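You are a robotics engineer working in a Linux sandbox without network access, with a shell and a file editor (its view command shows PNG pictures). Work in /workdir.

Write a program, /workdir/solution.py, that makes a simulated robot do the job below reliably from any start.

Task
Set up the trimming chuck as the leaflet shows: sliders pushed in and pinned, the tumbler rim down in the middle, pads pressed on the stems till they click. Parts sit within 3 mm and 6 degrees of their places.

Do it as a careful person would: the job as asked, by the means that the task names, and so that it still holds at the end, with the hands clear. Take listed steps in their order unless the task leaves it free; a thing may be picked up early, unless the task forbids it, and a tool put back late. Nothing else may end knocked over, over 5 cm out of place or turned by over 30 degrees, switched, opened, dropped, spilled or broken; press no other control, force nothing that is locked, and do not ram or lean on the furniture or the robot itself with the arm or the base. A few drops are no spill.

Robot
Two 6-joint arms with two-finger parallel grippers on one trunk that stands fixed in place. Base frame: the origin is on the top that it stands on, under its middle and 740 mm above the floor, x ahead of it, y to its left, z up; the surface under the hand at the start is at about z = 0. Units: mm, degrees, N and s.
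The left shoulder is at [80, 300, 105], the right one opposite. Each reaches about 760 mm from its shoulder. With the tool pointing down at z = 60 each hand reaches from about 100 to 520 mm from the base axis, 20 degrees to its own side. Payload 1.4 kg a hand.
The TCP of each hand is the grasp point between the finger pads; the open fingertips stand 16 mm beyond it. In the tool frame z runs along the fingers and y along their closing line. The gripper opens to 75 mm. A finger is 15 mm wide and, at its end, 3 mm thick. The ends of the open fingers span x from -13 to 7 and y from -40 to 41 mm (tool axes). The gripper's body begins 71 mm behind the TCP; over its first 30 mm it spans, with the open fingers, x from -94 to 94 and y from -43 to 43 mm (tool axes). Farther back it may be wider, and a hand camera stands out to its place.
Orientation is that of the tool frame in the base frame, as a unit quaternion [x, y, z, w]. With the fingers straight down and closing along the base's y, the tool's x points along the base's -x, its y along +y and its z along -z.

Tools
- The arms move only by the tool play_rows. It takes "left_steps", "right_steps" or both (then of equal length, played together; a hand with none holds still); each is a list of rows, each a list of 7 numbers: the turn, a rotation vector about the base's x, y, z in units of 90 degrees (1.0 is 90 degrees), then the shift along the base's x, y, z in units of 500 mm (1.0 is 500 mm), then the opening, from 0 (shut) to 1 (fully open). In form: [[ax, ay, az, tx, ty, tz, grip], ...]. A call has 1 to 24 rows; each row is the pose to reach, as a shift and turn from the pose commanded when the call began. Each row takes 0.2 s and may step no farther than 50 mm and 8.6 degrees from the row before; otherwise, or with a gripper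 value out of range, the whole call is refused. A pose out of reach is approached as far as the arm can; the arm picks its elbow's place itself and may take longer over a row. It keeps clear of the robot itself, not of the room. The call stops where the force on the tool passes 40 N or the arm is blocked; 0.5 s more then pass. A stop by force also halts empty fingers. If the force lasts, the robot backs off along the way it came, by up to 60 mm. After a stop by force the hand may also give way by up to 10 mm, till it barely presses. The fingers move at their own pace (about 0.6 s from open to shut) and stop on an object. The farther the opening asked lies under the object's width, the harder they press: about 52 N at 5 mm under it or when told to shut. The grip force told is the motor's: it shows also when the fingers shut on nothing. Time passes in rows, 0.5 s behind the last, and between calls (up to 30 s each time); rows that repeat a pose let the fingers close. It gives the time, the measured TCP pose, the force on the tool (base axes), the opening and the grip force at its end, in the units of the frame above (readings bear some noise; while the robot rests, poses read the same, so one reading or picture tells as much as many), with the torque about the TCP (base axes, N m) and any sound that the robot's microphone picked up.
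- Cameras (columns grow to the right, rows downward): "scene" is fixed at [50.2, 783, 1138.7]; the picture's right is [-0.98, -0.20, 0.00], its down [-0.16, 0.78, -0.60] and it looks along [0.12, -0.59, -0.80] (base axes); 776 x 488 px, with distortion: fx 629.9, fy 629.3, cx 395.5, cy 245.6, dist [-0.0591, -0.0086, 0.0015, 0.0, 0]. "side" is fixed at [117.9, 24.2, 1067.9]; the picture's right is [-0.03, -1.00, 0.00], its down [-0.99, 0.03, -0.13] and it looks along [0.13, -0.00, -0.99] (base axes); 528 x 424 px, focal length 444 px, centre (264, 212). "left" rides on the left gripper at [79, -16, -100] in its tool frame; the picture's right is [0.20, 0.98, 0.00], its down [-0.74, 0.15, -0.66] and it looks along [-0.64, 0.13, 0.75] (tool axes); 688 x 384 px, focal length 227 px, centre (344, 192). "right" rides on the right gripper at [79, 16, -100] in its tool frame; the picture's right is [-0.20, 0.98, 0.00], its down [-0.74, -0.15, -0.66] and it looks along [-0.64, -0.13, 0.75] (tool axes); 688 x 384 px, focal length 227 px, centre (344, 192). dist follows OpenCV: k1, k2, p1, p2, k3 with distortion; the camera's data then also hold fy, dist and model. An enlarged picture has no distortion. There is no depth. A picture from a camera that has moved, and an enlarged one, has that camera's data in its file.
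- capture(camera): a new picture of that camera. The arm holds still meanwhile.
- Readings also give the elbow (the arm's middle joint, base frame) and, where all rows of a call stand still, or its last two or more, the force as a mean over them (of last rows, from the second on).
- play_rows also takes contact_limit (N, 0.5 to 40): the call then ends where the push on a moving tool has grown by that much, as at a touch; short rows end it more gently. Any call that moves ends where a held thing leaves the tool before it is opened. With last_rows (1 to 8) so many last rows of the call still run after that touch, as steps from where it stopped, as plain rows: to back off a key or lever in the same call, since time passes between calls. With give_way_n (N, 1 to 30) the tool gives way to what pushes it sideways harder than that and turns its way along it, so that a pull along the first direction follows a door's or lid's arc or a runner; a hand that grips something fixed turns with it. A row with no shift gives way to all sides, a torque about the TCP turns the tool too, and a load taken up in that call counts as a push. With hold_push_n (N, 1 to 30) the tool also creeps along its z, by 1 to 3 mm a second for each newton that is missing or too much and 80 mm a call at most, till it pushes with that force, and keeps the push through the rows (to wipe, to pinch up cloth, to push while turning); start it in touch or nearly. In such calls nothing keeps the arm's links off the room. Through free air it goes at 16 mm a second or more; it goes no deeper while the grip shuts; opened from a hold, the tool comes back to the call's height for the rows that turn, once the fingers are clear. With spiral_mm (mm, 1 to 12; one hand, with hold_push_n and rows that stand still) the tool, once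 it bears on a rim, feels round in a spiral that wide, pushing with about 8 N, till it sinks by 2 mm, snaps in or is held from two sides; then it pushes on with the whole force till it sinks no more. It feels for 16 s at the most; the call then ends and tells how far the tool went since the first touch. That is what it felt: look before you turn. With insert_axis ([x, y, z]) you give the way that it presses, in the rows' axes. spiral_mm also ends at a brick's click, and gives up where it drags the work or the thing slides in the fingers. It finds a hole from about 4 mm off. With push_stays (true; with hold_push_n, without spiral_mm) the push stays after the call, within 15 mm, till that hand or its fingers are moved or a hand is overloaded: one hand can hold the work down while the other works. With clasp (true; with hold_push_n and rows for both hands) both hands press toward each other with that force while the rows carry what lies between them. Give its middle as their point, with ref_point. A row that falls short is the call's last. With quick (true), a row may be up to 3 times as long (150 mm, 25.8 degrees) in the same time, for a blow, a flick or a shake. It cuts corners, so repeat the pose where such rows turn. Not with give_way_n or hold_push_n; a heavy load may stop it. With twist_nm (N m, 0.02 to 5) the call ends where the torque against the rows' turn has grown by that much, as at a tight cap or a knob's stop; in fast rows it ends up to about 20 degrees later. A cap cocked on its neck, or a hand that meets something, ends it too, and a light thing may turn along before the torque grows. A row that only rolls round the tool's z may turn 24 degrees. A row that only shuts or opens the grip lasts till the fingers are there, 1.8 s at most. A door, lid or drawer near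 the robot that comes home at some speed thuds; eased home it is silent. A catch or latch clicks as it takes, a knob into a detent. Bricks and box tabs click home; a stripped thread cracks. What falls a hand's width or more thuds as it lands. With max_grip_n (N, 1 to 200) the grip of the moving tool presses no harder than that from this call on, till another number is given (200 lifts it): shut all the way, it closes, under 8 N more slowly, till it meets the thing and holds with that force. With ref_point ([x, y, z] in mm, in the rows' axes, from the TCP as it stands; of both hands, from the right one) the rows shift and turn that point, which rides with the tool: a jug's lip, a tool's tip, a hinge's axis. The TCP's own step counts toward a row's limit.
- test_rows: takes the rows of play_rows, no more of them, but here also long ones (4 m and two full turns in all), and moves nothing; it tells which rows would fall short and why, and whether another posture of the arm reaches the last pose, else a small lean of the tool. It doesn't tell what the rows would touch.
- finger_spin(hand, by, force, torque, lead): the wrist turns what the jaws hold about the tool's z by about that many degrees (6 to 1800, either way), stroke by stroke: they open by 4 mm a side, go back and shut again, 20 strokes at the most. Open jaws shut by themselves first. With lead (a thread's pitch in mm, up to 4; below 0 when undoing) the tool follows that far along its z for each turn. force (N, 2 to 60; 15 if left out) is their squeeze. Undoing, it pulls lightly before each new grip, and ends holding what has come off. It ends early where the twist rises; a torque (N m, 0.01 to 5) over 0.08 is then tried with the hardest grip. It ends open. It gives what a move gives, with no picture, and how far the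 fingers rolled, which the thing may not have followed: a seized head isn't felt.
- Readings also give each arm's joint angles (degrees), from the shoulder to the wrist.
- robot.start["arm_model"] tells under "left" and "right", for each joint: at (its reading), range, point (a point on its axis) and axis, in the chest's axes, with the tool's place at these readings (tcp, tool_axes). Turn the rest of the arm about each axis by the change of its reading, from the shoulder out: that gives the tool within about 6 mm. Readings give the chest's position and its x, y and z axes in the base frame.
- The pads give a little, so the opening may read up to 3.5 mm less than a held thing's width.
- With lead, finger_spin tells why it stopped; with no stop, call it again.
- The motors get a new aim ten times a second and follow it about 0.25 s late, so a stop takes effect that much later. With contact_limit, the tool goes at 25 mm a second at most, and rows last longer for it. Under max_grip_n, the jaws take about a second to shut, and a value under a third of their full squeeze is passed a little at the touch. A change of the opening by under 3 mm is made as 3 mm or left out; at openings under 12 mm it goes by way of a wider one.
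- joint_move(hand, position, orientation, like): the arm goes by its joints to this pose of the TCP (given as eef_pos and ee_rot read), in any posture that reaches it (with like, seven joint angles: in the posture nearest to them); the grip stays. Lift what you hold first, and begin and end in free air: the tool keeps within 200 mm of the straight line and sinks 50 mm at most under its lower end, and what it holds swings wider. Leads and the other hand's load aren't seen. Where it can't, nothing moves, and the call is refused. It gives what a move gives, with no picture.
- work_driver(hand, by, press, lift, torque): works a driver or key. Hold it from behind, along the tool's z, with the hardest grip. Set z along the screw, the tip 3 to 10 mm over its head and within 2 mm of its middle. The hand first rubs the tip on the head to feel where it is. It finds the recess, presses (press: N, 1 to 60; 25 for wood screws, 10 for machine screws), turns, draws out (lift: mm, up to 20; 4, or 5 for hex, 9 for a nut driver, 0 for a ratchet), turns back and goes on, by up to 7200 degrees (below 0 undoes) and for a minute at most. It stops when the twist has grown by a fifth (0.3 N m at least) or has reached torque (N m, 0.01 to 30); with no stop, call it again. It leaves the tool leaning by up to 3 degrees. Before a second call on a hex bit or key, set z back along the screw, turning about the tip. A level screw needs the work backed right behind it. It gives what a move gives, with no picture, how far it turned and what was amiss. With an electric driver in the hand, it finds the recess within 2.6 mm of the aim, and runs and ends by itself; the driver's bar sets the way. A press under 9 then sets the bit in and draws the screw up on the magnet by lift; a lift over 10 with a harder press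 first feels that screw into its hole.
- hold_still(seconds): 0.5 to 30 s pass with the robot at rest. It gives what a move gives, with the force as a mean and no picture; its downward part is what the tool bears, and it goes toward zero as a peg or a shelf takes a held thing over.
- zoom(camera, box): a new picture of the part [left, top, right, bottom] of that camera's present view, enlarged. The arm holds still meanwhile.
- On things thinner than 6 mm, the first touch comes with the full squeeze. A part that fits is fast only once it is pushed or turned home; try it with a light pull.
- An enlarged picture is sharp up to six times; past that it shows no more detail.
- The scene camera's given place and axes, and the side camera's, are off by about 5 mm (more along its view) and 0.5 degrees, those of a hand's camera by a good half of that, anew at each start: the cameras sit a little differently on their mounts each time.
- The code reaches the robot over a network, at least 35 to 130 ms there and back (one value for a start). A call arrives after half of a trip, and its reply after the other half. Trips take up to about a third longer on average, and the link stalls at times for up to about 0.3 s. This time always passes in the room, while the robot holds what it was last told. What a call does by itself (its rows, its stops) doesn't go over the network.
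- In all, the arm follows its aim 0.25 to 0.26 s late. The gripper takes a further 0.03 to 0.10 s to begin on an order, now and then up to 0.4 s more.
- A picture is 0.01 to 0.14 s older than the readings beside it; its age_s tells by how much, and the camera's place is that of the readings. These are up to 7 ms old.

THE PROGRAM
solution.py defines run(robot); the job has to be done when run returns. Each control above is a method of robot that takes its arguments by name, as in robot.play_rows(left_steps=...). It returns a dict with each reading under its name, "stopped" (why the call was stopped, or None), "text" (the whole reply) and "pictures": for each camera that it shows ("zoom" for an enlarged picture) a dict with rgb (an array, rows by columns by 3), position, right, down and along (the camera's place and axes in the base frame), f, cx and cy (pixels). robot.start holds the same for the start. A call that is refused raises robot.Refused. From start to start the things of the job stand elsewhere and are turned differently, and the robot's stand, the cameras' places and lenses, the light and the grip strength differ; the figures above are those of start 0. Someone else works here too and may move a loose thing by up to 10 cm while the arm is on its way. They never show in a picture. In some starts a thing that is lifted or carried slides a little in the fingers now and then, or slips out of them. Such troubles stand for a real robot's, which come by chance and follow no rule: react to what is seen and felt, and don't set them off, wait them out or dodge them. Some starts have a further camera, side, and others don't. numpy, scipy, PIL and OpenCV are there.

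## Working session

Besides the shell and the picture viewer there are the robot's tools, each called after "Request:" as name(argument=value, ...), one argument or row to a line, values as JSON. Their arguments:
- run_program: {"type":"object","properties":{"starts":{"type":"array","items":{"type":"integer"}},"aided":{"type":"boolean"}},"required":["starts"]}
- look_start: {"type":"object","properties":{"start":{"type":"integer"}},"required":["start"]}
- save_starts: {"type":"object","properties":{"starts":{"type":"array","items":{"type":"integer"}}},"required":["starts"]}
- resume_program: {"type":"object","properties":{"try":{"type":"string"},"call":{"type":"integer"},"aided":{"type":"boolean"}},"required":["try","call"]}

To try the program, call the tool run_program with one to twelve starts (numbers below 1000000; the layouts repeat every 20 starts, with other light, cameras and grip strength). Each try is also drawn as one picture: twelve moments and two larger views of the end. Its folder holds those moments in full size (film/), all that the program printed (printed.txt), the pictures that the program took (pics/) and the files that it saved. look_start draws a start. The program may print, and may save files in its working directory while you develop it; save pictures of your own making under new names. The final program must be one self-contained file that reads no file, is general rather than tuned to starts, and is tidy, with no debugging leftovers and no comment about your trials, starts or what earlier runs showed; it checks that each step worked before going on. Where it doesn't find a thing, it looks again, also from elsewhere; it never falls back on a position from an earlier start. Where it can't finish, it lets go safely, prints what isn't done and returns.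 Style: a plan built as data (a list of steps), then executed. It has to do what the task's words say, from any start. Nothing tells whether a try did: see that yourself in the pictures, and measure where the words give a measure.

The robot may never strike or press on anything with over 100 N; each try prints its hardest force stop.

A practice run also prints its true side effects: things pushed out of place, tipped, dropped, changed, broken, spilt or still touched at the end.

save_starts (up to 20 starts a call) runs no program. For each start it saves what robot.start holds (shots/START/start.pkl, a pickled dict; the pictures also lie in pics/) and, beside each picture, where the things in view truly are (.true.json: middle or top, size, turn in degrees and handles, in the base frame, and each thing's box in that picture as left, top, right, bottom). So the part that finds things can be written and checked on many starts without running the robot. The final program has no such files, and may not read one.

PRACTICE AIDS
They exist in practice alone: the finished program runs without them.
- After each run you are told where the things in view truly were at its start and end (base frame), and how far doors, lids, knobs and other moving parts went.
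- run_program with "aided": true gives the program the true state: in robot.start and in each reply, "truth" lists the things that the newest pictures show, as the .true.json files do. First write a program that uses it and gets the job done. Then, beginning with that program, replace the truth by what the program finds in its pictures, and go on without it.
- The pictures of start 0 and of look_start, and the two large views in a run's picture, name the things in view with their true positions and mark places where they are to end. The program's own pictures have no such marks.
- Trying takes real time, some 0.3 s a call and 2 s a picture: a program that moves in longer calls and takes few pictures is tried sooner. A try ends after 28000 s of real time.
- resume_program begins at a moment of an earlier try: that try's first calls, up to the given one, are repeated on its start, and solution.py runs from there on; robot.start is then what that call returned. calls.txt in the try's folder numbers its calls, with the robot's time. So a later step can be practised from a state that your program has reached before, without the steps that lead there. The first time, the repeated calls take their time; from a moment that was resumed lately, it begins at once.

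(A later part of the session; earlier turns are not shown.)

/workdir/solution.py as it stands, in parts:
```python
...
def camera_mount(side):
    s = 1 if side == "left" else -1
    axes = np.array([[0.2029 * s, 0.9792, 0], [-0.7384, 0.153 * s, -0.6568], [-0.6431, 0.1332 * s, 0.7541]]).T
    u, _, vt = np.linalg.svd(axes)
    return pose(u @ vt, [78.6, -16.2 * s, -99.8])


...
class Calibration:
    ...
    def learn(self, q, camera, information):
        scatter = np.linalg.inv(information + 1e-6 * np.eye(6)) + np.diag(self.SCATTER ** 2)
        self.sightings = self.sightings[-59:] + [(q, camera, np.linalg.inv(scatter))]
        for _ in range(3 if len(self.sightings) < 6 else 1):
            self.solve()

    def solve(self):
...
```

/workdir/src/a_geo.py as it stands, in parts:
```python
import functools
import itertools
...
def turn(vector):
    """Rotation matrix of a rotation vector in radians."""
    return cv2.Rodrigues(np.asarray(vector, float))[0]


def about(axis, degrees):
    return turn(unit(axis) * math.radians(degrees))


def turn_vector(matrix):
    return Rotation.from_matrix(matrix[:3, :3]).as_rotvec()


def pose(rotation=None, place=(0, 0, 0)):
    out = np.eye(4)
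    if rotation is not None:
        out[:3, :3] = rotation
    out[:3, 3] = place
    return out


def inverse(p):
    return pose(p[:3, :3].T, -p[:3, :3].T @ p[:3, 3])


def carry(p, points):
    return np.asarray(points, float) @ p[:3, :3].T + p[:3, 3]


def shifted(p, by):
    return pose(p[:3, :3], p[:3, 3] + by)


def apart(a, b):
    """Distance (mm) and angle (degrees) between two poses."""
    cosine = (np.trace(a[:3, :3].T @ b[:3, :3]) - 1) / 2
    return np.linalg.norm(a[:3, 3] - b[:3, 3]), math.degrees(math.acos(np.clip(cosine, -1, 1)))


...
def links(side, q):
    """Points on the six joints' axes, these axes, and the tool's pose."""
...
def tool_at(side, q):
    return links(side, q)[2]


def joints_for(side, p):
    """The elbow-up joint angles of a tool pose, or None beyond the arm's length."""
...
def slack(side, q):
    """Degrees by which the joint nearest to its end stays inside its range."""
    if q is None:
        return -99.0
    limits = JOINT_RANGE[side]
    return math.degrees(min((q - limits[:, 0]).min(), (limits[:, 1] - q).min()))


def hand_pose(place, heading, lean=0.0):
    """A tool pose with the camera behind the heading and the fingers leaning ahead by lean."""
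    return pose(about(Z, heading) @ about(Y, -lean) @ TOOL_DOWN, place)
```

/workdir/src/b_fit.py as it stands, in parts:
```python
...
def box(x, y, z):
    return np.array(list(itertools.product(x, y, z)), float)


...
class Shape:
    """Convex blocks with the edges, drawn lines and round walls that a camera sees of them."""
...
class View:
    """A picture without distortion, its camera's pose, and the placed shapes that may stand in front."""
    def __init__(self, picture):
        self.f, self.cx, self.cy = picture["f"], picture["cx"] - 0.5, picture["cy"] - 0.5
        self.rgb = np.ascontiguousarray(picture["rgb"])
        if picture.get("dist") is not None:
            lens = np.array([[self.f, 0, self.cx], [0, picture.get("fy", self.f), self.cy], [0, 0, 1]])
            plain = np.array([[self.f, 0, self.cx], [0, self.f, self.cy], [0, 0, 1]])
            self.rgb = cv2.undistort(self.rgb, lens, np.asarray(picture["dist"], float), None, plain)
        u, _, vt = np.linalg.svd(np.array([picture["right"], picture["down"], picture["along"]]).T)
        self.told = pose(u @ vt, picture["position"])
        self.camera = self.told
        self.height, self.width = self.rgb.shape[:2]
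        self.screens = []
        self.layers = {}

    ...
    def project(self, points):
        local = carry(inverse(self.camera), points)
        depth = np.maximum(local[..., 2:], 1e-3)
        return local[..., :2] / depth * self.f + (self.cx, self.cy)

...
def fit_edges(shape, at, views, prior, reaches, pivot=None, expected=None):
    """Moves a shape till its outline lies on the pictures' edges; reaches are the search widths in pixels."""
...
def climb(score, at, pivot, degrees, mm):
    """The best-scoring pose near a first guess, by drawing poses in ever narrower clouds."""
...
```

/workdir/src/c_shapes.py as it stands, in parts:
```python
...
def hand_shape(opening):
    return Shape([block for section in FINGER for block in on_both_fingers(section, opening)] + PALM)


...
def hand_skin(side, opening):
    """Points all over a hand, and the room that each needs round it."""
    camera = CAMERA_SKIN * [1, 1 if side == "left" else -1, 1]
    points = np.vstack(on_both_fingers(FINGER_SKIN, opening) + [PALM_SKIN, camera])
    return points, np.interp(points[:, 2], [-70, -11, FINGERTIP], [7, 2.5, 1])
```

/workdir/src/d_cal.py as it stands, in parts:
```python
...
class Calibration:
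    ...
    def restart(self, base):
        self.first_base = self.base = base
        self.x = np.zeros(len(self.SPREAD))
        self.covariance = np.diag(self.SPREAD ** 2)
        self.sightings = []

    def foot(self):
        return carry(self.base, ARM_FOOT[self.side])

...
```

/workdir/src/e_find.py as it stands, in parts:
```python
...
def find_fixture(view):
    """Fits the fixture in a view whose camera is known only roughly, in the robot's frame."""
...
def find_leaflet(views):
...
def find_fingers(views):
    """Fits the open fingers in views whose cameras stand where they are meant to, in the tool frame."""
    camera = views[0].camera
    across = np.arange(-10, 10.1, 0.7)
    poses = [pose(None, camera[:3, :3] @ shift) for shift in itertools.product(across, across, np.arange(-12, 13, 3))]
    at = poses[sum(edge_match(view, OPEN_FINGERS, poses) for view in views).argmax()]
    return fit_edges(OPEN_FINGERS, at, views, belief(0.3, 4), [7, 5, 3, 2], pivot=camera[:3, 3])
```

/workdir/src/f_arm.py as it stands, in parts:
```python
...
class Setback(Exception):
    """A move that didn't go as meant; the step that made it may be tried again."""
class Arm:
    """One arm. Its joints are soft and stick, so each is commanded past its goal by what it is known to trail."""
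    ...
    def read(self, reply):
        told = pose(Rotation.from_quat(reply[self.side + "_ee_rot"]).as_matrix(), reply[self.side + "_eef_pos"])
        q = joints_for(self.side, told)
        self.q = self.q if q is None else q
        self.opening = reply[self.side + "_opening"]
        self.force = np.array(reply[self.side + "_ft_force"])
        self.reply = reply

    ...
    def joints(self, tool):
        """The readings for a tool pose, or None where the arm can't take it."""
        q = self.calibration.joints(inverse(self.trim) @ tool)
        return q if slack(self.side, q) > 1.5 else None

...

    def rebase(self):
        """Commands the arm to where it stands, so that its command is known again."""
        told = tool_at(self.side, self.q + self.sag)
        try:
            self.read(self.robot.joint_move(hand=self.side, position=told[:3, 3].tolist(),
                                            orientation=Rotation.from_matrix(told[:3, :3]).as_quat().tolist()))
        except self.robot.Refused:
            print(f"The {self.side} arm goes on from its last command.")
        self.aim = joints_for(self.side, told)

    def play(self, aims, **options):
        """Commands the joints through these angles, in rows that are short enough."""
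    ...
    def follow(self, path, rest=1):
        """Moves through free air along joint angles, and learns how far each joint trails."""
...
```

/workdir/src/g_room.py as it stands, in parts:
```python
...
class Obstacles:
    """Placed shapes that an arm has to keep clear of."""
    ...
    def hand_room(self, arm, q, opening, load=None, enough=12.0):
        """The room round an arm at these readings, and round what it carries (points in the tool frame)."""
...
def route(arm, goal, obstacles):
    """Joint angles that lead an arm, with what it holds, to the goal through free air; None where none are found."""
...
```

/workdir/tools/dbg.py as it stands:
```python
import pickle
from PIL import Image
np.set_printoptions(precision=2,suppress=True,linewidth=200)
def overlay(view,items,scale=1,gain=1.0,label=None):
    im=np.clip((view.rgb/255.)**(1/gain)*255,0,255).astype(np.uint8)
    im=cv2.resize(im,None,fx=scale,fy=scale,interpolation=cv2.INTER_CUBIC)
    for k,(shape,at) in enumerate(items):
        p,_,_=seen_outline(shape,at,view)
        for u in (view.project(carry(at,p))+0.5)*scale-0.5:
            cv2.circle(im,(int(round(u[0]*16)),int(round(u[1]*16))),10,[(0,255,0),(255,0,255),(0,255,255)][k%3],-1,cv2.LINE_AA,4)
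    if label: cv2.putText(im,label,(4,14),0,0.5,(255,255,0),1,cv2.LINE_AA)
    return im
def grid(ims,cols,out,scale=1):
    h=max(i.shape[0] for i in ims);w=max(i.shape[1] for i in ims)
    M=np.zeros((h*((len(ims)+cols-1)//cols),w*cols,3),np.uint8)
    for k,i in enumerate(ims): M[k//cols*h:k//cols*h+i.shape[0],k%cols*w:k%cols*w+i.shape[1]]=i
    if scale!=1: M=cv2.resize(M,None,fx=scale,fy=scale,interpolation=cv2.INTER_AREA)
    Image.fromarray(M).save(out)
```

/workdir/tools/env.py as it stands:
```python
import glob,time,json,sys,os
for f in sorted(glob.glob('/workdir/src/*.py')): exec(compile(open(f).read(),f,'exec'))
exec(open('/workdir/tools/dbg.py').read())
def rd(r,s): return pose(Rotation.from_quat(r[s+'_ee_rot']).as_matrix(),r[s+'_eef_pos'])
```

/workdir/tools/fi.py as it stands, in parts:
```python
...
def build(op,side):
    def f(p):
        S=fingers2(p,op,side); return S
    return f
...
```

```bash
cd /workdir && cat > src/h_cell.py <<'E'


# ---------------------------------------------------------------- the robot at its table

HERE = np.eye(4)
UNSEEN = Shape([box((-300, 170), (-480, 480), (0, 98))])
PARKED = {"left": np.radians([30, -22, 20, -24, 0, 0]), "right": np.radians([-30, -22, 20, -24, 0, 0])}
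FIRST_VIEWS = [(300, 110, 40), (300, 200, 30), (270, 40, 55), (350, 150, 60), (230, 150, 30), (300, 0, 70)]


class Cell:
    """The arms, and what is known of the things on the table."""

    def __init__(self, robot):
        self.robot = robot
        self.arms = [Arm(robot, "left"), Arm(robot, "right")]
        self.parts = []
        self.leaflet = None
        self.wary = True

    def obstacles(self, without=()):
        feet = [arm.calibration.foot() * [1, 1, 0] for arm in self.arms if arm.calibration.sightings]
        placed = [(TABLE, HERE, 0), (FIXTURE, HERE, 0), (RING, HERE, 0)]
        base = next(arm.calibration.base for arm in self.arms if arm.calibration.sightings)
        placed += [(ARM_BASE, pose(base[:3, :3], foot), 0) for foot in feet]
        placed.append((CAMERA_POLE, pose(None, np.mean(feet, 0) - 60 * base[:3, 0] if len(feet) == 2 else base[:3, 3]), 0))
        placed.append((LEAFLET, pose(None, (145, 0, 0)) if self.leaflet is None else self.leaflet, 4))
        placed += [(part.kind.shape, part.at, part.doubt) for part in self.parts if not part.holder and part not in without]
        return Obstacles(placed + [(UNSEEN, HERE, 0)] * self.wary)

    def travel(self, arm, goal, rest=1):
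        """Takes an arm through free air to these readings; the other arm makes way first."""
        for other in self.arms:
            if other is not arm and abs(other.q - PARKED[other.side]).max() > 0.1:
                self.swing(other, PARKED[other.side], 0)
        self.swing(arm, goal, rest)

    def swing(self, arm, goal, rest):
        path = route(arm, goal, self.obstacles())
        if path is None:
            raise Setback(f"no free way for the {arm.side} arm")
        arm.trim = HERE
        arm.follow(path, rest)

    def screens(self, arm, without=None):
        placed = [(hand_shape(round(arm.opening)), arm.tool(), 1.0)]
        return placed + [(part.kind.shape, part.place(), 0.5) for part in self.parts if part is not without]

    def picture(self, arm, box=None):
        if box is None:
            view = View(self.robot.capture(camera=arm.side)["pictures"][arm.side])
        else:
            view = View(self.robot.zoom(camera=arm.side, box=box)["pictures"]["zoom"])
        view.camera, view.screens = arm.camera(), self.screens(arm)
        return view

    def close_up(self, arm, wide, points):
        """An enlarged picture of the part of a wide one that holds these points."""
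        pixels = wide.project(points)
        size = np.array([wide.width, wide.height])
        half = size * np.clip((np.ptp(pixels, axis=0) / size).max() * 0.6, 1 / 12, 0.5)
        middle = np.clip((pixels.min(0) + pixels.max(0)) / 2, half, size - half)
        return self.picture(arm, np.r_[middle - half, middle + half].round().astype(int).tolist())

    def look(self, arm, closely=None):
        """A wide picture, and an enlarged one of some points if asked; the fixture in them tells where the hand is."""
        views = [self.picture(arm)]
        if closely is not None:
            views.append(self.close_up(arm, views[0], closely))
        guess = views[0].camera
        doubt = arm.calibration.doubt(arm.q)
        reach = np.clip(3 * math.sqrt(np.trace(doubt[3:, 3:]) + 200 ** 2 * np.trace(doubt[:3, :3])), 4, 12)
        fit = fit_edges(FIXTURE, HERE, views[:1], np.linalg.inv(4 * doubt), [reach, reach * 0.6, 2.5, 2], guess[:3, 3])
        if fit.count > 80 and fit.support > 0.55:
            if closely is not None:
                fit = fit_edges(FIXTURE, fit.at, views, np.linalg.inv(4 * doubt), [4, 2.5], guess[:3, 3], HERE)
            camera = inverse(fit.at) @ guess
            arm.calibration.learn(arm.q, camera, fit.information)
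            arm.trim = camera @ inverse(arm.calibration.camera(arm.q)[0])
            for view in views:
                view.camera, view.screens, view.fixed = camera, self.screens(arm), True
        LOG.append(dict(what='look',side=arm.side,q=arm.q,views=views,fit=fit,guess=guess,reply=arm.reply,tool=arm.tool()))  #DBG
        return views

    def vantage(self, point, distance, arms=None, avoid=()):
        """An arm, and readings at which its camera sees the point from about this far below the tool."""
        options = []
        for arm, heading, lean in itertools.product(arms or self.arms, range(0, 360, 15), (-15, -5, 5, 15, 25, 35)):
            tool = hand_pose(point, heading, lean)
            for farther in (0, 25, 50):
                q = arm.joints(shifted(tool, -(distance + farther) * tool[:3, 2]))
                if q is not None and not any(apart(arm.tool(q), other)[1] < 40 for other in avoid):
                    cost = abs(q - arm.q).sum() + abs(q[5]) / 2 + abs(lean) / 30 + farther / 20 + 2 / slack(arm.side, q)
                    options.append((cost + 1.5 * (abs(arm.q - PARKED[arm.side]).max() < 0.1), arm, q))
        obstacles = self.obstacles()
        for _, arm, q in sorted(options, key=lambda option: option[0])[:120]:
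            if obstacles.hand_room(arm, q, arm.grip) >= 8:
                return arm, q
        return None, None

    def meet_fixture(self, arm):
        """Finds the fixture with an arm's camera, and learns how the arm and the camera truly stand."""
        s = 1 if arm.side == "left" else -1
        for x, y, heading in FIRST_VIEWS:
            arm.follow([joints_for(arm.side, hand_pose((x, s * y, 155), -s * heading, 12))])
            fit = find_fixture(self.picture(arm))
            if fit.support > 0.62 and fit.count > 600:
                break
        else:
            raise Setback("the chuck plate was not found")
        camera = inverse(fit.at) @ arm.camera()
        yaw = -turn(Z) @ Z * 0 + about(Z, -math.degrees(math.atan2(fit.at[1, 0], fit.at[0, 0])))
        arm.calibration.restart(pose(yaw, -yaw @ fit.at[:3, 3] * [1, 1, 0]))
        arm.calibration.learn(arm.q, camera, fit.information)
        wides, fingers = [], []
        for point in (None, (-10, 50 * s, 28), (30, -10 * s, 28), (-60, 0, 28)):
            if point is not None:
                q = self.vantage(point, 115, [arm], [view.camera @ inverse(arm.calibration.mount) for view in wides])[1]
                if q is None:
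                    continue
                self.swing(arm, q, 1)
            wide, close = self.look(arm, carry(arm.tool(), box((7,), (-52, 52), (-25, 25))))
            wides.append(wide)
            fingers.append(copy.copy(close))
            fingers[-1].camera, fingers[-1].screens = camera_mount(arm.side), []
        fit = find_fingers(fingers)
        print('fingers',fit.support,(inverse(fit.at)@camera_mount(arm.side))[:3,3]-camera_mount(arm.side)[:3,3])  #DBG
        if fit.support < 0.5:
            raise Setback(f"the {arm.side} camera doesn't show its fingers")
        arm.calibration.mount = inverse(fit.at) @ camera_mount(arm.side)
        arm.trim = HERE
        for _ in range(3):
            arm.calibration.solve()
        arm.follow([PARKED[arm.side]], 0) if 0 else None
        return wides
E
sed -i 's/^import functools/import copy\nimport functools/' src/a_geo.py
sed -i 's/        self.screens = \[\]/        self.screens = []\n        self.fixed = False/' src/b_fit.py
sed -i 's/yaw = -turn(Z) @ Z \* 0 + about/yaw = about/; /if 0 else None/d' src/h_cell.py
python - <<'E'
s=open('src/f_arm.py').read()
s=s.replace('''    def rebase(self):
        """Commands the arm to where it stands, so that its command is known again."""
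        told = tool_at(self.side, self.q + self.sag)
''','''    def rebase(self, rise=0.0):
        """Commands the arm to where it stands, so that its command is known again."""
        told = tool_at(self.side, self.q + self.sag - np.radians([0, rise, 0, 0, 0, 0]))
''')
open('src/f_arm.py','w').write(s)
E
cat > exp/dbg_head.py <<'E'
import pickle,time,sys
np.set_printoptions(precision=2,suppress=True,linewidth=200)
LOG=[]
def dump_log():
    out=[]
    for l in LOG:
        l=dict(l)
        if 'views' in l: l['views']=[dict(jpg=cv2.imencode('.png',v.rgb)[1],f=v.f,cx=v.cx,cy=v.cy,camera=v.camera,fixed=v.fixed) for v in l['views']]
        if 'fit' in l: l['fit']=vars(l['fit'])
        if 'reply' in l: l['reply']={k:v for k,v in l['reply'].items() if k!='pictures'}
        out.append(l)
    pickle.dump(out,open('log.pkl','wb'))
E
cat > exp/e5.py <<'E'
def run(robot):
    try: main(robot)
    finally: dump_log()
def main(robot):
    t0=time.process_time()
    cell=Cell(robot); L,R=cell.arms
    for a in (R,L):
        a.rebase(4); a.follow([PARKED[a.side]],0)
    wides=cell.meet_fixture(L); cell.swing(L,PARKED['left'],0)
    wides+=cell.meet_fixture(R)
    F=find_leaflet(wides); cell.leaflet=F.at
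    print('leaf %.2f'%F.support,F.count,F.at[:3,3],np.degrees(turn_vector(F.at))[2].round(1),'feet',L.calibration.foot(),R.calibration.foot())
    for arm,pts in((R,[(-190,-190),(-60,-270),(120,-270)]),(L,[(-150,130),(-40,240),(120,200)])):
        for p in pts:
            a,q=cell.vantage((*p,12),125,[arm])
            if a is None: print('none',p); continue
            cell.travel(a,q); cell.look(a)
    for l in LOG: print(l['side'][0],'%.2f %d %.1f %.2f'%(l['fit'].support,l['fit'].count,*apart(l['guess'],l['views'][0].camera)),end='; ')
    print(np.degrees(L.sag),np.degrees(L.friction),time.process_time()-t0,L.reply['time_s'])
E
cat > build.sh <<'E'
#!/bin/bash
# build.sh EXP  -> dev solution with debug lines
cd /workdir; (cat src/a_geo.py; cat exp/dbg_head.py; cat $(ls src/*.py | grep -v a_geo); [ -n "$1" ] && cat exp/$1.py) > solution.py; python -c "import ast;ast.parse(open('solution.py').read())"
E
chmod +x build.sh; ./build.sh e5; sed -i 's/^for f in sorted/LOG=[]\nfor f in sorted/' tools/env.py; python - <<'E'
exec(open('tools/env.py').read())
print(tool_at('left',PARKED['left']),links('left',PARKED['left'])[0])
for x,y,h in FIRST_VIEWS: q=joints_for('left',hand_pose((x,y,155),-h,12)); print(np.degrees(q),slack('left',q))
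print(len(hand_skin('left',75)[0]))
E
```

```text
[[ -0.78  -0.5    0.38 258.89]
 [ -0.45   0.87   0.22 414.83]
 [ -0.44   0.    -0.9  183.02]
 [  0.     0.     0.     1.  ]] [[ 60.   300.   105.  ]
 [ 77.32 310.   105.  ]
 [ -8.33 260.55 349.78]
 [201.91 381.93 418.29]
 [230.   398.15 351.78]
 [230.   398.15 351.78]]
[-38.41   6.3    0.22 -18.52  -0.33  -1.55] 16.51580958746734
[-22.85  -3.74  10.49 -18.66  -1.48  -6.99] 16.660170084521862
[-51.17  12.63  -7.21 -17.39  -0.8   -3.75] 15.39296249594014
[-28.13  11.09  -5.44 -15.89  -6.3  -31.3 ] 13.88740228082418
[-41.02 -10.89  16.68 -17.57   2.28  10.78] 15.56726311887685
[-51.74  24.96 -23.8  -12.58  -3.74 -17.89] 10.576292001991906
1385
```

Request:
run_program(
  starts=[20,23],
)

```text
start 20: the program ran to its end; ended at 61 s after 45 calls; force stops 0; side effects: none; picture: runs/009_start20/film.png
truly, at the start (base frame, mm): jaw slider middle [448.0, 225.0, 26.0], turned 0.0 degrees; locking pin middle [445.0, 315.0, 30.0], turned -90.0 degrees; jaw stem middle [445.0, -125.0, 42.0], turned -90.0 degrees; jaw slider middle [373.0, 228.0, 26.0], turned 76.0 degrees; locking pin middle [390.0, 315.0, 30.0], turned -90.0 degrees; jaw stem middle [395.0, -125.0, 42.0], turned -90.0 degrees; jaw slider middle [301.0, 224.0, 26.0], turned 36.0 degrees; locking pin middle [335.0, 315.0, 30.0], turned -90.0 degrees; jaw stem middle [345.0, -125.0, 42.0], turned -90.0 degrees; upturned tumbler middle [170.0, -149.0, 43.0], turned 125.0 degrees; jaw pad middle [475.0, -270.0, 17.0], turned 10.0 degrees; jaw pad middle [442.0, -187.0, 22.0], turned 79.0 degrees; jaw pad middle [257.0, -178.0, 22.0], turned -103.0 degrees; chuck plate middle [355.0, 50.0, 28.0], turned -90.0 degrees; chuck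 board middle [355.0, 50.0, 14.0], turned -90.0 degrees; chuck leaflet middle [629.0, 72.0, 133.0], turned -85.0 degrees
truly, at the end (base frame, mm): jaw slider middle [448.0, 225.0, 26.0], turned 0.0 degrees; locking pin middle [445.0, 315.0, 30.0], turned -90.0 degrees; jaw stem middle [445.0, -125.0, 42.0], turned -90.0 degrees; jaw slider middle [373.0, 228.0, 26.0], turned 76.0 degrees; locking pin middle [390.0, 315.0, 30.0], turned -90.0 degrees; jaw stem middle [395.0, -125.0, 42.0], turned -90.0 degrees; jaw slider middle [301.0, 224.0, 26.0], turned 36.0 degrees; locking pin middle [335.0, 315.0, 30.0], turned -90.0 degrees; jaw stem middle [345.0, -125.0, 42.0], turned -90.0 degrees; upturned tumbler middle [170.0, -149.0, 43.0], turned 125.0 degrees; jaw pad middle [475.0, -270.0, 17.0], turned 10.0 degrees; jaw pad middle [442.0, -187.0, 22.0], turned 79.0 degrees; jaw pad middle [257.0, -178.0, 22.0], turned -103.0 degrees; chuck plate middle [355.0, 50.0, 28.0], turned -90.0 degrees; chuck board middle [355.0, 50.0, 14.0], turned -90.0 degrees; chuck leaflet middle [629.0, 72.0, 133.0], turned -85.0 degrees
fingers 0.969626168224299 [ 3.2   0.38 -3.48]
fingers 0.9675324675324676 [ 1.68 -2.18 -0.07]
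leaf 0.59 1364 [181.3   13.74   0.33] 4.9 feet [-291.9   251.84  105.26] [-281.16 -352.44  104.15]
l 0.84 2845 0.3 0.11; l 0.88 2776 3.0 0.25; l 0.92 2471 2.0 0.20; l 0.41 852 0.0 0.00; r 0.82 2278 0.9 0.16; r 0.82 2681 1.7 0.48; r 0.86 2240 5.3 0.55; r 0.89 2572 4.4 0.36; r 0.79 960 2.5 0.36; r 0.82 772 2.6 0.51; r 0.80 142 2.0 0.36; l 0.73 1377 2.9 0.28; l 0.80 1259 0.9 0.33; l 0.87 429 1.8 0.31; [ 0.04 -0.83  1.81 -1.38 -0.07 -0.16] [0.28 0.62 0.43 0.32 0.38 0.31] 7.41811504 60.8

start 23: the program ran to its end; ended at 52 s after 39 calls; force stops 0; side effects: none; picture: runs/009_start23/film.png
truly, at the start (base frame, mm): jaw slider middle [448.0, 325.0, 26.0], turned 0.0 degrees; locking pin middle [445.0, 415.0, 30.0], turned -90.0 degrees; jaw stem middle [445.0, -25.0, 42.0], turned -90.0 degrees; jaw slider middle [360.0, 325.0, 26.0], turned 0.0 degrees; locking pin middle [390.0, 415.0, 30.0], turned -90.0 degrees; jaw stem middle [395.0, -25.0, 42.0], turned -90.0 degrees; jaw slider middle [185.0, 0.0, 14.0], turned -91.0 degrees; locking pin middle [335.0, 415.0, 30.0], turned -90.0 degrees; jaw stem middle [345.0, -25.0, 42.0], turned -90.0 degrees; upturned tumbler middle [260.0, -40.0, 55.0], turned -90.0 degrees; jaw pad middle [516.0, -110.0, 17.0], turned -95.0 degrees; jaw pad middle [421.0, -180.0, 17.0], turned -178.0 degrees; jaw pad middle [314.0, -105.0, 22.0], turned 90.0 degrees; chuck plate middle [355.0, 150.0, 28.0], turned -90.0 degrees; chuck board middle [355.0, 150.0, 14.0], turned -90.0 degrees; chuck leaflet middle [625.0, 180.0, 133.0], turned -90.0 degrees
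truly, at the end (base frame, mm): jaw slider middle [448.0, 325.0, 26.0], turned 0.0 degrees; locking pin middle [445.0, 415.0, 30.0], turned -90.0 degrees; jaw stem middle [445.0, -25.0, 42.0], turned -90.0 degrees; jaw slider middle [360.0, 325.0, 26.0], turned 0.0 degrees; locking pin middle [390.0, 415.0, 30.0], turned -90.0 degrees; jaw stem middle [395.0, -25.0, 42.0], turned -90.0 degrees; jaw slider middle [185.0, 0.0, 14.0], turned -91.0 degrees; locking pin middle [335.0, 415.0, 30.0], turned -90.0 degrees; jaw stem middle [345.0, -25.0, 42.0], turned -90.0 degrees; upturned tumbler middle [260.0, -40.0, 55.0], turned -90.0 degrees; jaw pad middle [516.0, -110.0, 17.0], turned -95.0 degrees; jaw pad middle [421.0, -180.0, 17.0], turned -178.0 degrees; jaw pad middle [314.0, -105.0, 22.0], turned 90.0 degrees; chuck plate middle [355.0, 150.0, 28.0], turned -90.0 degrees; chuck board middle [355.0, 150.0, 14.0], turned -90.0 degrees; chuck leaflet middle [625.0, 180.0, 133.0], turned -90.0 degrees
fingers 0.9772727272727273 [-3.52 -1.59  1.15]
fingers 0.9597523219814241 [-0.18 -0.63 -2.08]
leaf 0.66 1390 [176.81  28.95   0.28] 0.5 feet [-281.66  151.09  105.12] [-298.41 -449.33  104.93]
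l 0.87 2458 0.2 0.07; l 0.90 2235 6.2 0.64; l 0.92 2272 3.7 0.43; l 0.88 2198 4.7 0.54; r 0.80 2117 1.3 0.21; r 0.83 2700 6.0 0.44; r 0.85 1202 1.4 0.57; r 0.75 1235 2.1 0.48; r 0.82 979 1.1 0.61; l 0.85 1254 1.7 0.76; l 0.88 623 1.3 0.68; l 0.86 269 1.8 0.39; [ 0.21  0.25 -0.77  0.49 -0.18 -0.2 ] [0.3  0.57 0.42 0.42 0.34 0.35] 6.225546575 51.6
```

```bash
cd /workdir && head -8 runs/009_start20/calls.txt | cut -c1-400; cat >> tools/env.py <<'E'
def mkview(d):
    v=View.__new__(View); v.rgb=cv2.imdecode(d['jpg'],1); v.f,v.cx,v.cy,v.camera,v.fixed=d['f'],d['cx'],d['cy'],d['camera'],d['fixed']; v.told=v.camera
    v.height,v.width=v.rgb.shape[:2]; v.screens=[]; v.layers={}; return v
def load(run):
    lg=pickle.load(open(glob.glob(f'/workdir/runs/{run}*/log.pkl')[0],'rb'))
    for l in lg:
        if 'views' in l:
            l['views']=[mkview(d) for d in l['views']]
            if 'tool' in l:
                for v in l['views']: v.screens=[(hand_shape(round(l['reply'][l['side']+'_opening'])),l['tool'],1.0)]
    return lg
E
python - <<'E'
exec(open('tools/env.py').read())
lg=load('009_start20')
grid([overlay(l['views'][0],[(FIXTURE,HERE)],label=str(i)) for i,l in enumerate(lg)][2:14],3,'v/a.png',.9)
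E
```

```text
1 0.8 s joint_move
2 2.9 s play_rows
3 3.7 s joint_move
4 5.7 s play_rows
5 8.8 s play_rows
6 8.9 s capture
7 9.7 s capture
8 9.7 s zoom
```

View /workdir/v/a.png

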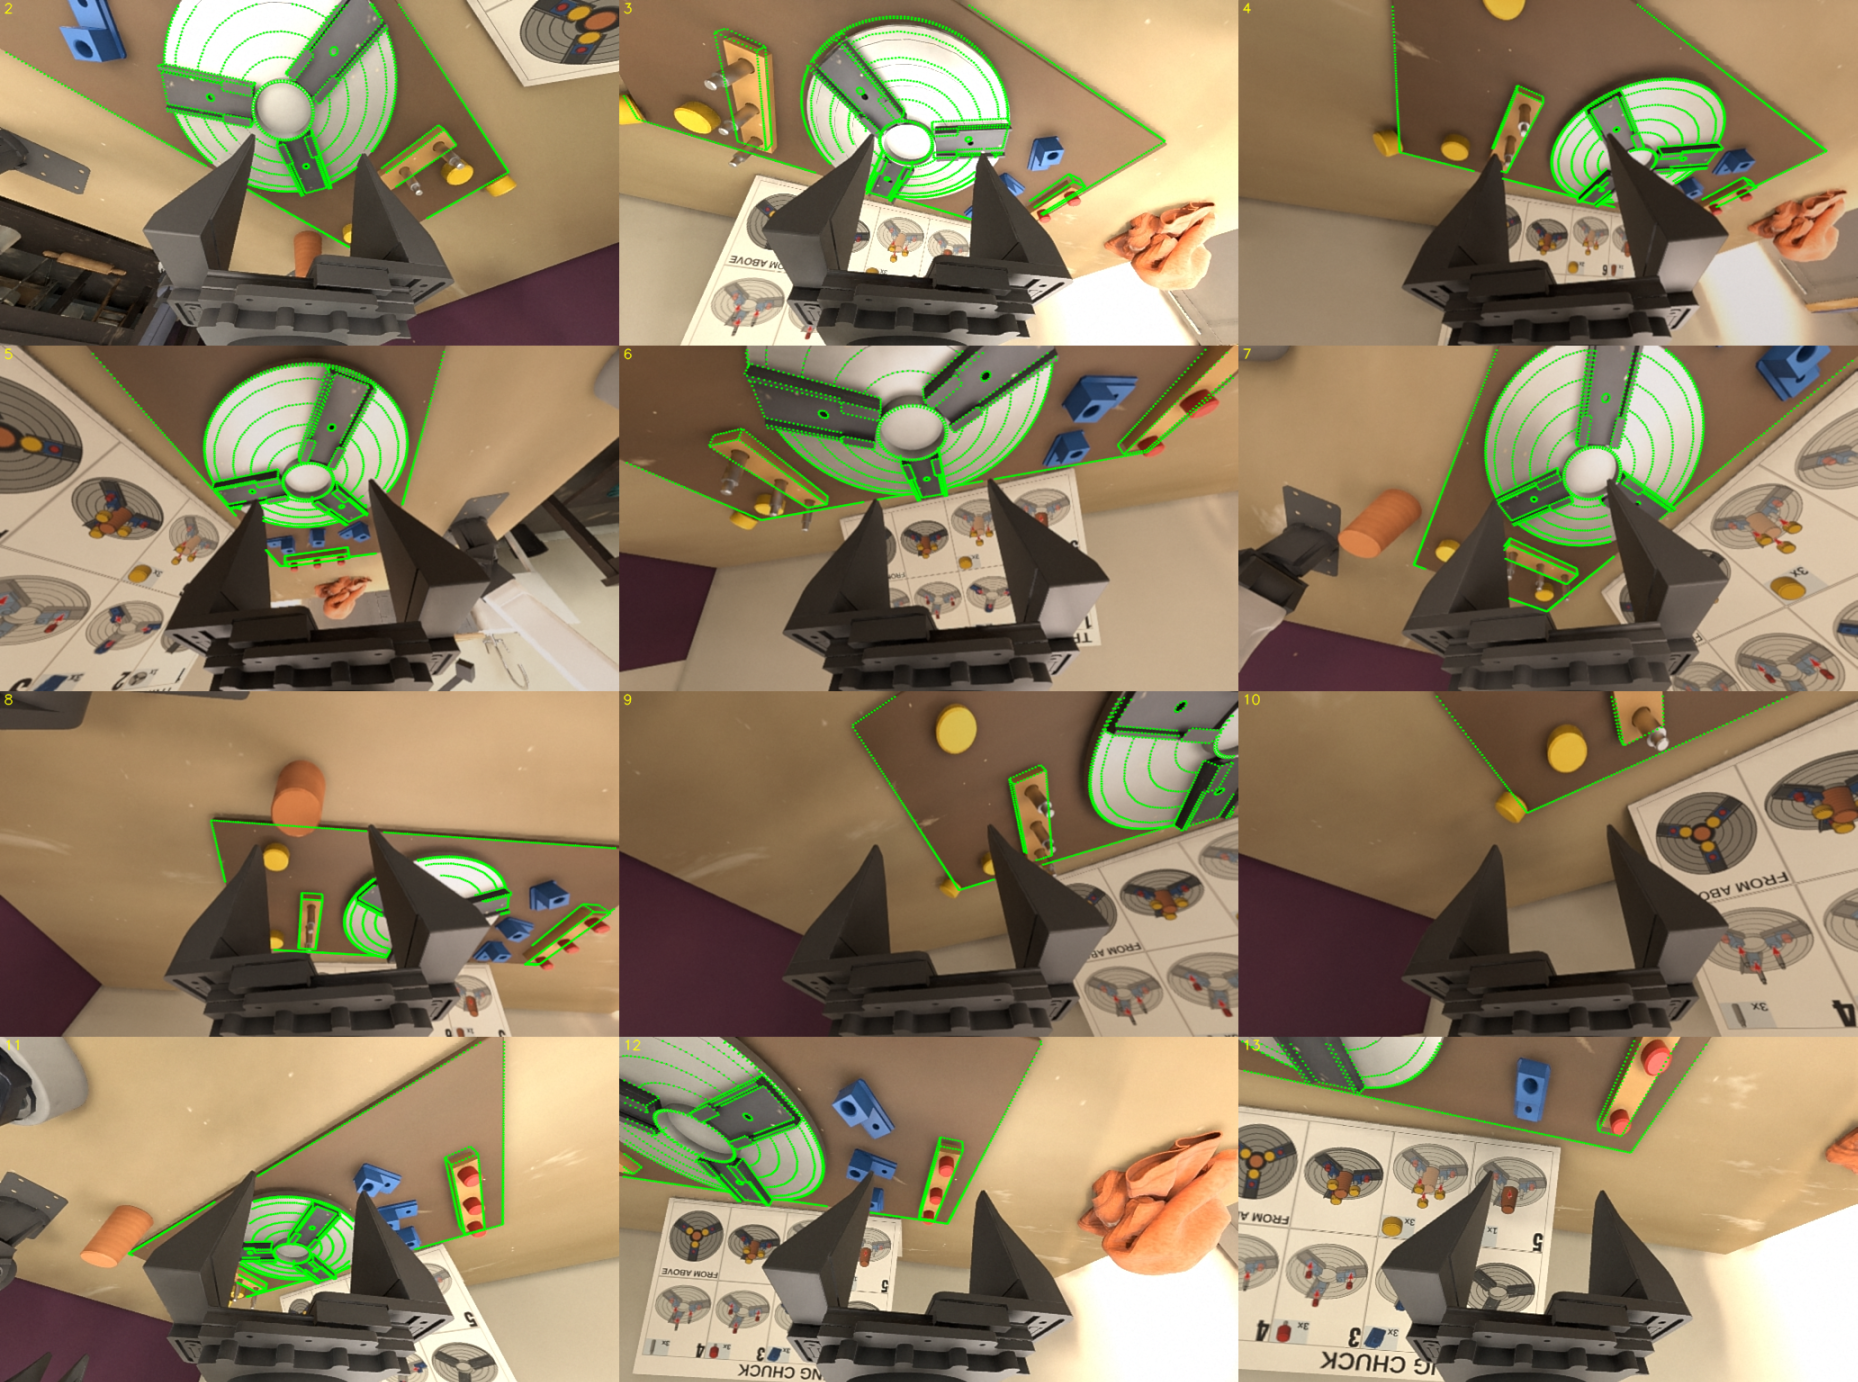

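```bash
cd /workdir
cat > tools/col.py <<'E'
exec(open('tools/env.py').read())
def truth(s):
    T={}
    for f in glob.glob(f'shots/{s%20}/pics/*.true.json'):
        for t in json.load(open(f))['things']: T[(t['name'],tuple(t['centre']))]=t
    pc=np.array([t for t in T.values() if t['name']=='chuck plate'][0]['centre'])*[1,1,0]
    return [(t['name'].split()[-1],np.array(t['centre'])-pc,t) for t in T.values()]
if __name__=='__main__':
  V=[]
  for s in range(20):
    st=pickle.load(open(f'shots/{s}/start.pkl','rb'))
    for side in('left','right'):
        v=View(st['pictures'][side]); v.screens=[(hand_shape(75),rd(st,side),3)]; F=find_fixture(v)
        if F.support>.62 and F.count>300 and abs(F.at[0,0]-1)<.1:
            v.camera=inverse(F.at)@v.camera; v.screens=[(hand_shape(75),inverse(F.at)@rd(st,side),5)]; v.layers={}; V.append((s,v))
  for s in (20,23): V+=[(s,l['views'][0]) for l in load(f'009_start{s}') if l['views'][0].fixed]
  print([s for s,v in V])
  pickle.dump([(s,vars(v)|dict(screens=[(75,v.screens[0][1])])) for s,v in V],open('v/views0.pkl','wb'))
E
python tools/col.py; python -c "import matplotlib; print(matplotlib.__version__)"
```

```text
[0, 1, 2, 3, 6, 7, 9, 11, 13, 15, 16, 16, 17, 18, 20, 20, 20, 20, 20, 20, 20, 20, 20, 20, 20, 20, 20, 23, 23, 23, 23, 23, 23, 23, 23, 23, 23, 23, 23]Traceback (most recent call last):
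  File "<string>", line 1, in <module>
    import matplotlib; print(matplotlib.__version__)
    ^^^^^^^^^^^^^^^^^
ModuleNotFoundError: No module named 'matplotlib'
```

```bash
cd /workdir && python - <<'E'
s=open('src/h_cell.py').read()
a=s.index("        guess = views[0].camera"); b=s.index("        LOG.append(dict(what='look'")
s=s[:a]+'''        guess = views[0].camera
        prior = np.linalg.inv(4 * arm.calibration.doubt(arm.q))
        for reaches in ([5, 3, 2], [12, 9, 6, 4, 3, 2]):
            fit = fit_edges(FIXTURE, HERE, views[:1], prior, reaches, guess[:3, 3])
            if fit.support > 0.68:
                break
        else:
            start = climb(functools.partial(shade_match, views[0], PLATE_SHADES), HERE, guess[:3, 3], 1.5, 5)
            other = fit_edges(FIXTURE, start, views[:1], prior / 4, [6, 4, 3, 2], guess[:3, 3], HERE)
            fit = other if other.count > max(400, 1.2 * fit.count) else fit
        if fit.count > 80 and fit.support > 0.55:
            if closely is not None:
                fit = fit_edges(FIXTURE, fit.at, views, prior, [4, 2.5], guess[:3, 3], HERE)
            camera = inverse(fit.at) @ guess
            arm.calibration.learn(arm.q, camera, fit.information)
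            arm.trim = camera @ inverse(arm.calibration.camera(arm.q)[0])
            for view in views:
                view.camera, view.screens, view.fixed = camera, self.screens(arm), True
'''+s[b:]
a=s.index("        wides, fingers = [], []")
s=s[:a]+'''        wides, fingers = [], []
        for point in (None, (-40, 70 * s, 28), (30, 10 * s, 28), (-70, -10 * s, 28)):
            if point is not None:
                q = self.vantage(point, 115, [arm], [view.camera @ inverse(arm.calibration.mount) for view in wides])[1]
                if q is None:
                    continue
                self.swing(arm, q, 1)
            wide, close = self.look(arm, carry(arm.tool(), box((7,), (-52, 52), (-25, 25))))
            wides.append(wide)
            close = copy.copy(close)
            close.camera, close.screens = camera_mount(arm.side), []
            fingers.append(close)
            fit = find_fingers(fingers)
            arm.calibration.mount = inverse(fit.at) @ camera_mount(arm.side)
            arm.calibration.solve()
        print('fingers %.2f'%fit.support,(inverse(fit.at)@camera_mount(arm.side))[:3,3]-camera_mount(arm.side)[:3,3])  #DBG
        if fit.support < 0.5:
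            raise Setback(f"the {arm.side} camera doesn't show its fingers")
        return wides
'''
s=s.replace("abs(lean) / 30 + farther / 20","abs(lean) / 12 + farther / 20")
s=s.replace('''            arm.follow([joints_for(arm.side, hand_pose((x, s * y, 155), -s * heading, 12))])''','''            arm.follow([joints_for(arm.side, hand_pose((x, s * y, 155), -s * heading, 8))])''')
s=s.replace("FIRST_VIEWS = [(300, 110, 40), ","FIRST_VIEWS = [(320, 90, 45), ")
open('src/h_cell.py','w').write(s)
s=open('exp/e5.py').read()
s=s.replace("        a.rebase(4); a.follow","        q0=a.q; a.rebase(4); print(np.degrees(a.aim-a.q),end=' '); a.play([a.aim]*2); print(np.degrees(a.aim-a.q),end=' '); a.follow")
s=s.replace("    for l in LOG: print(l['side'][0],'%.2f %d %.1f %.2f'%(l['fit'].support,l['fit'].count,*apart(l['guess'],l['views'][0].camera)),end='; ')","    for l in LOG: print('%.2f/%.0f'%(l['fit'].support,apart(l['guess'],l['views'][0].camera)[0]),end=' ')")
s=s.replace("print(np.degrees(L.sag),np.degrees(L.friction),","print(np.degrees(L.sag),np.degrees(R.sag),")
open('exp/e5.py','w').write(s)
E
./build.sh e5
```

```text
(no output)
```

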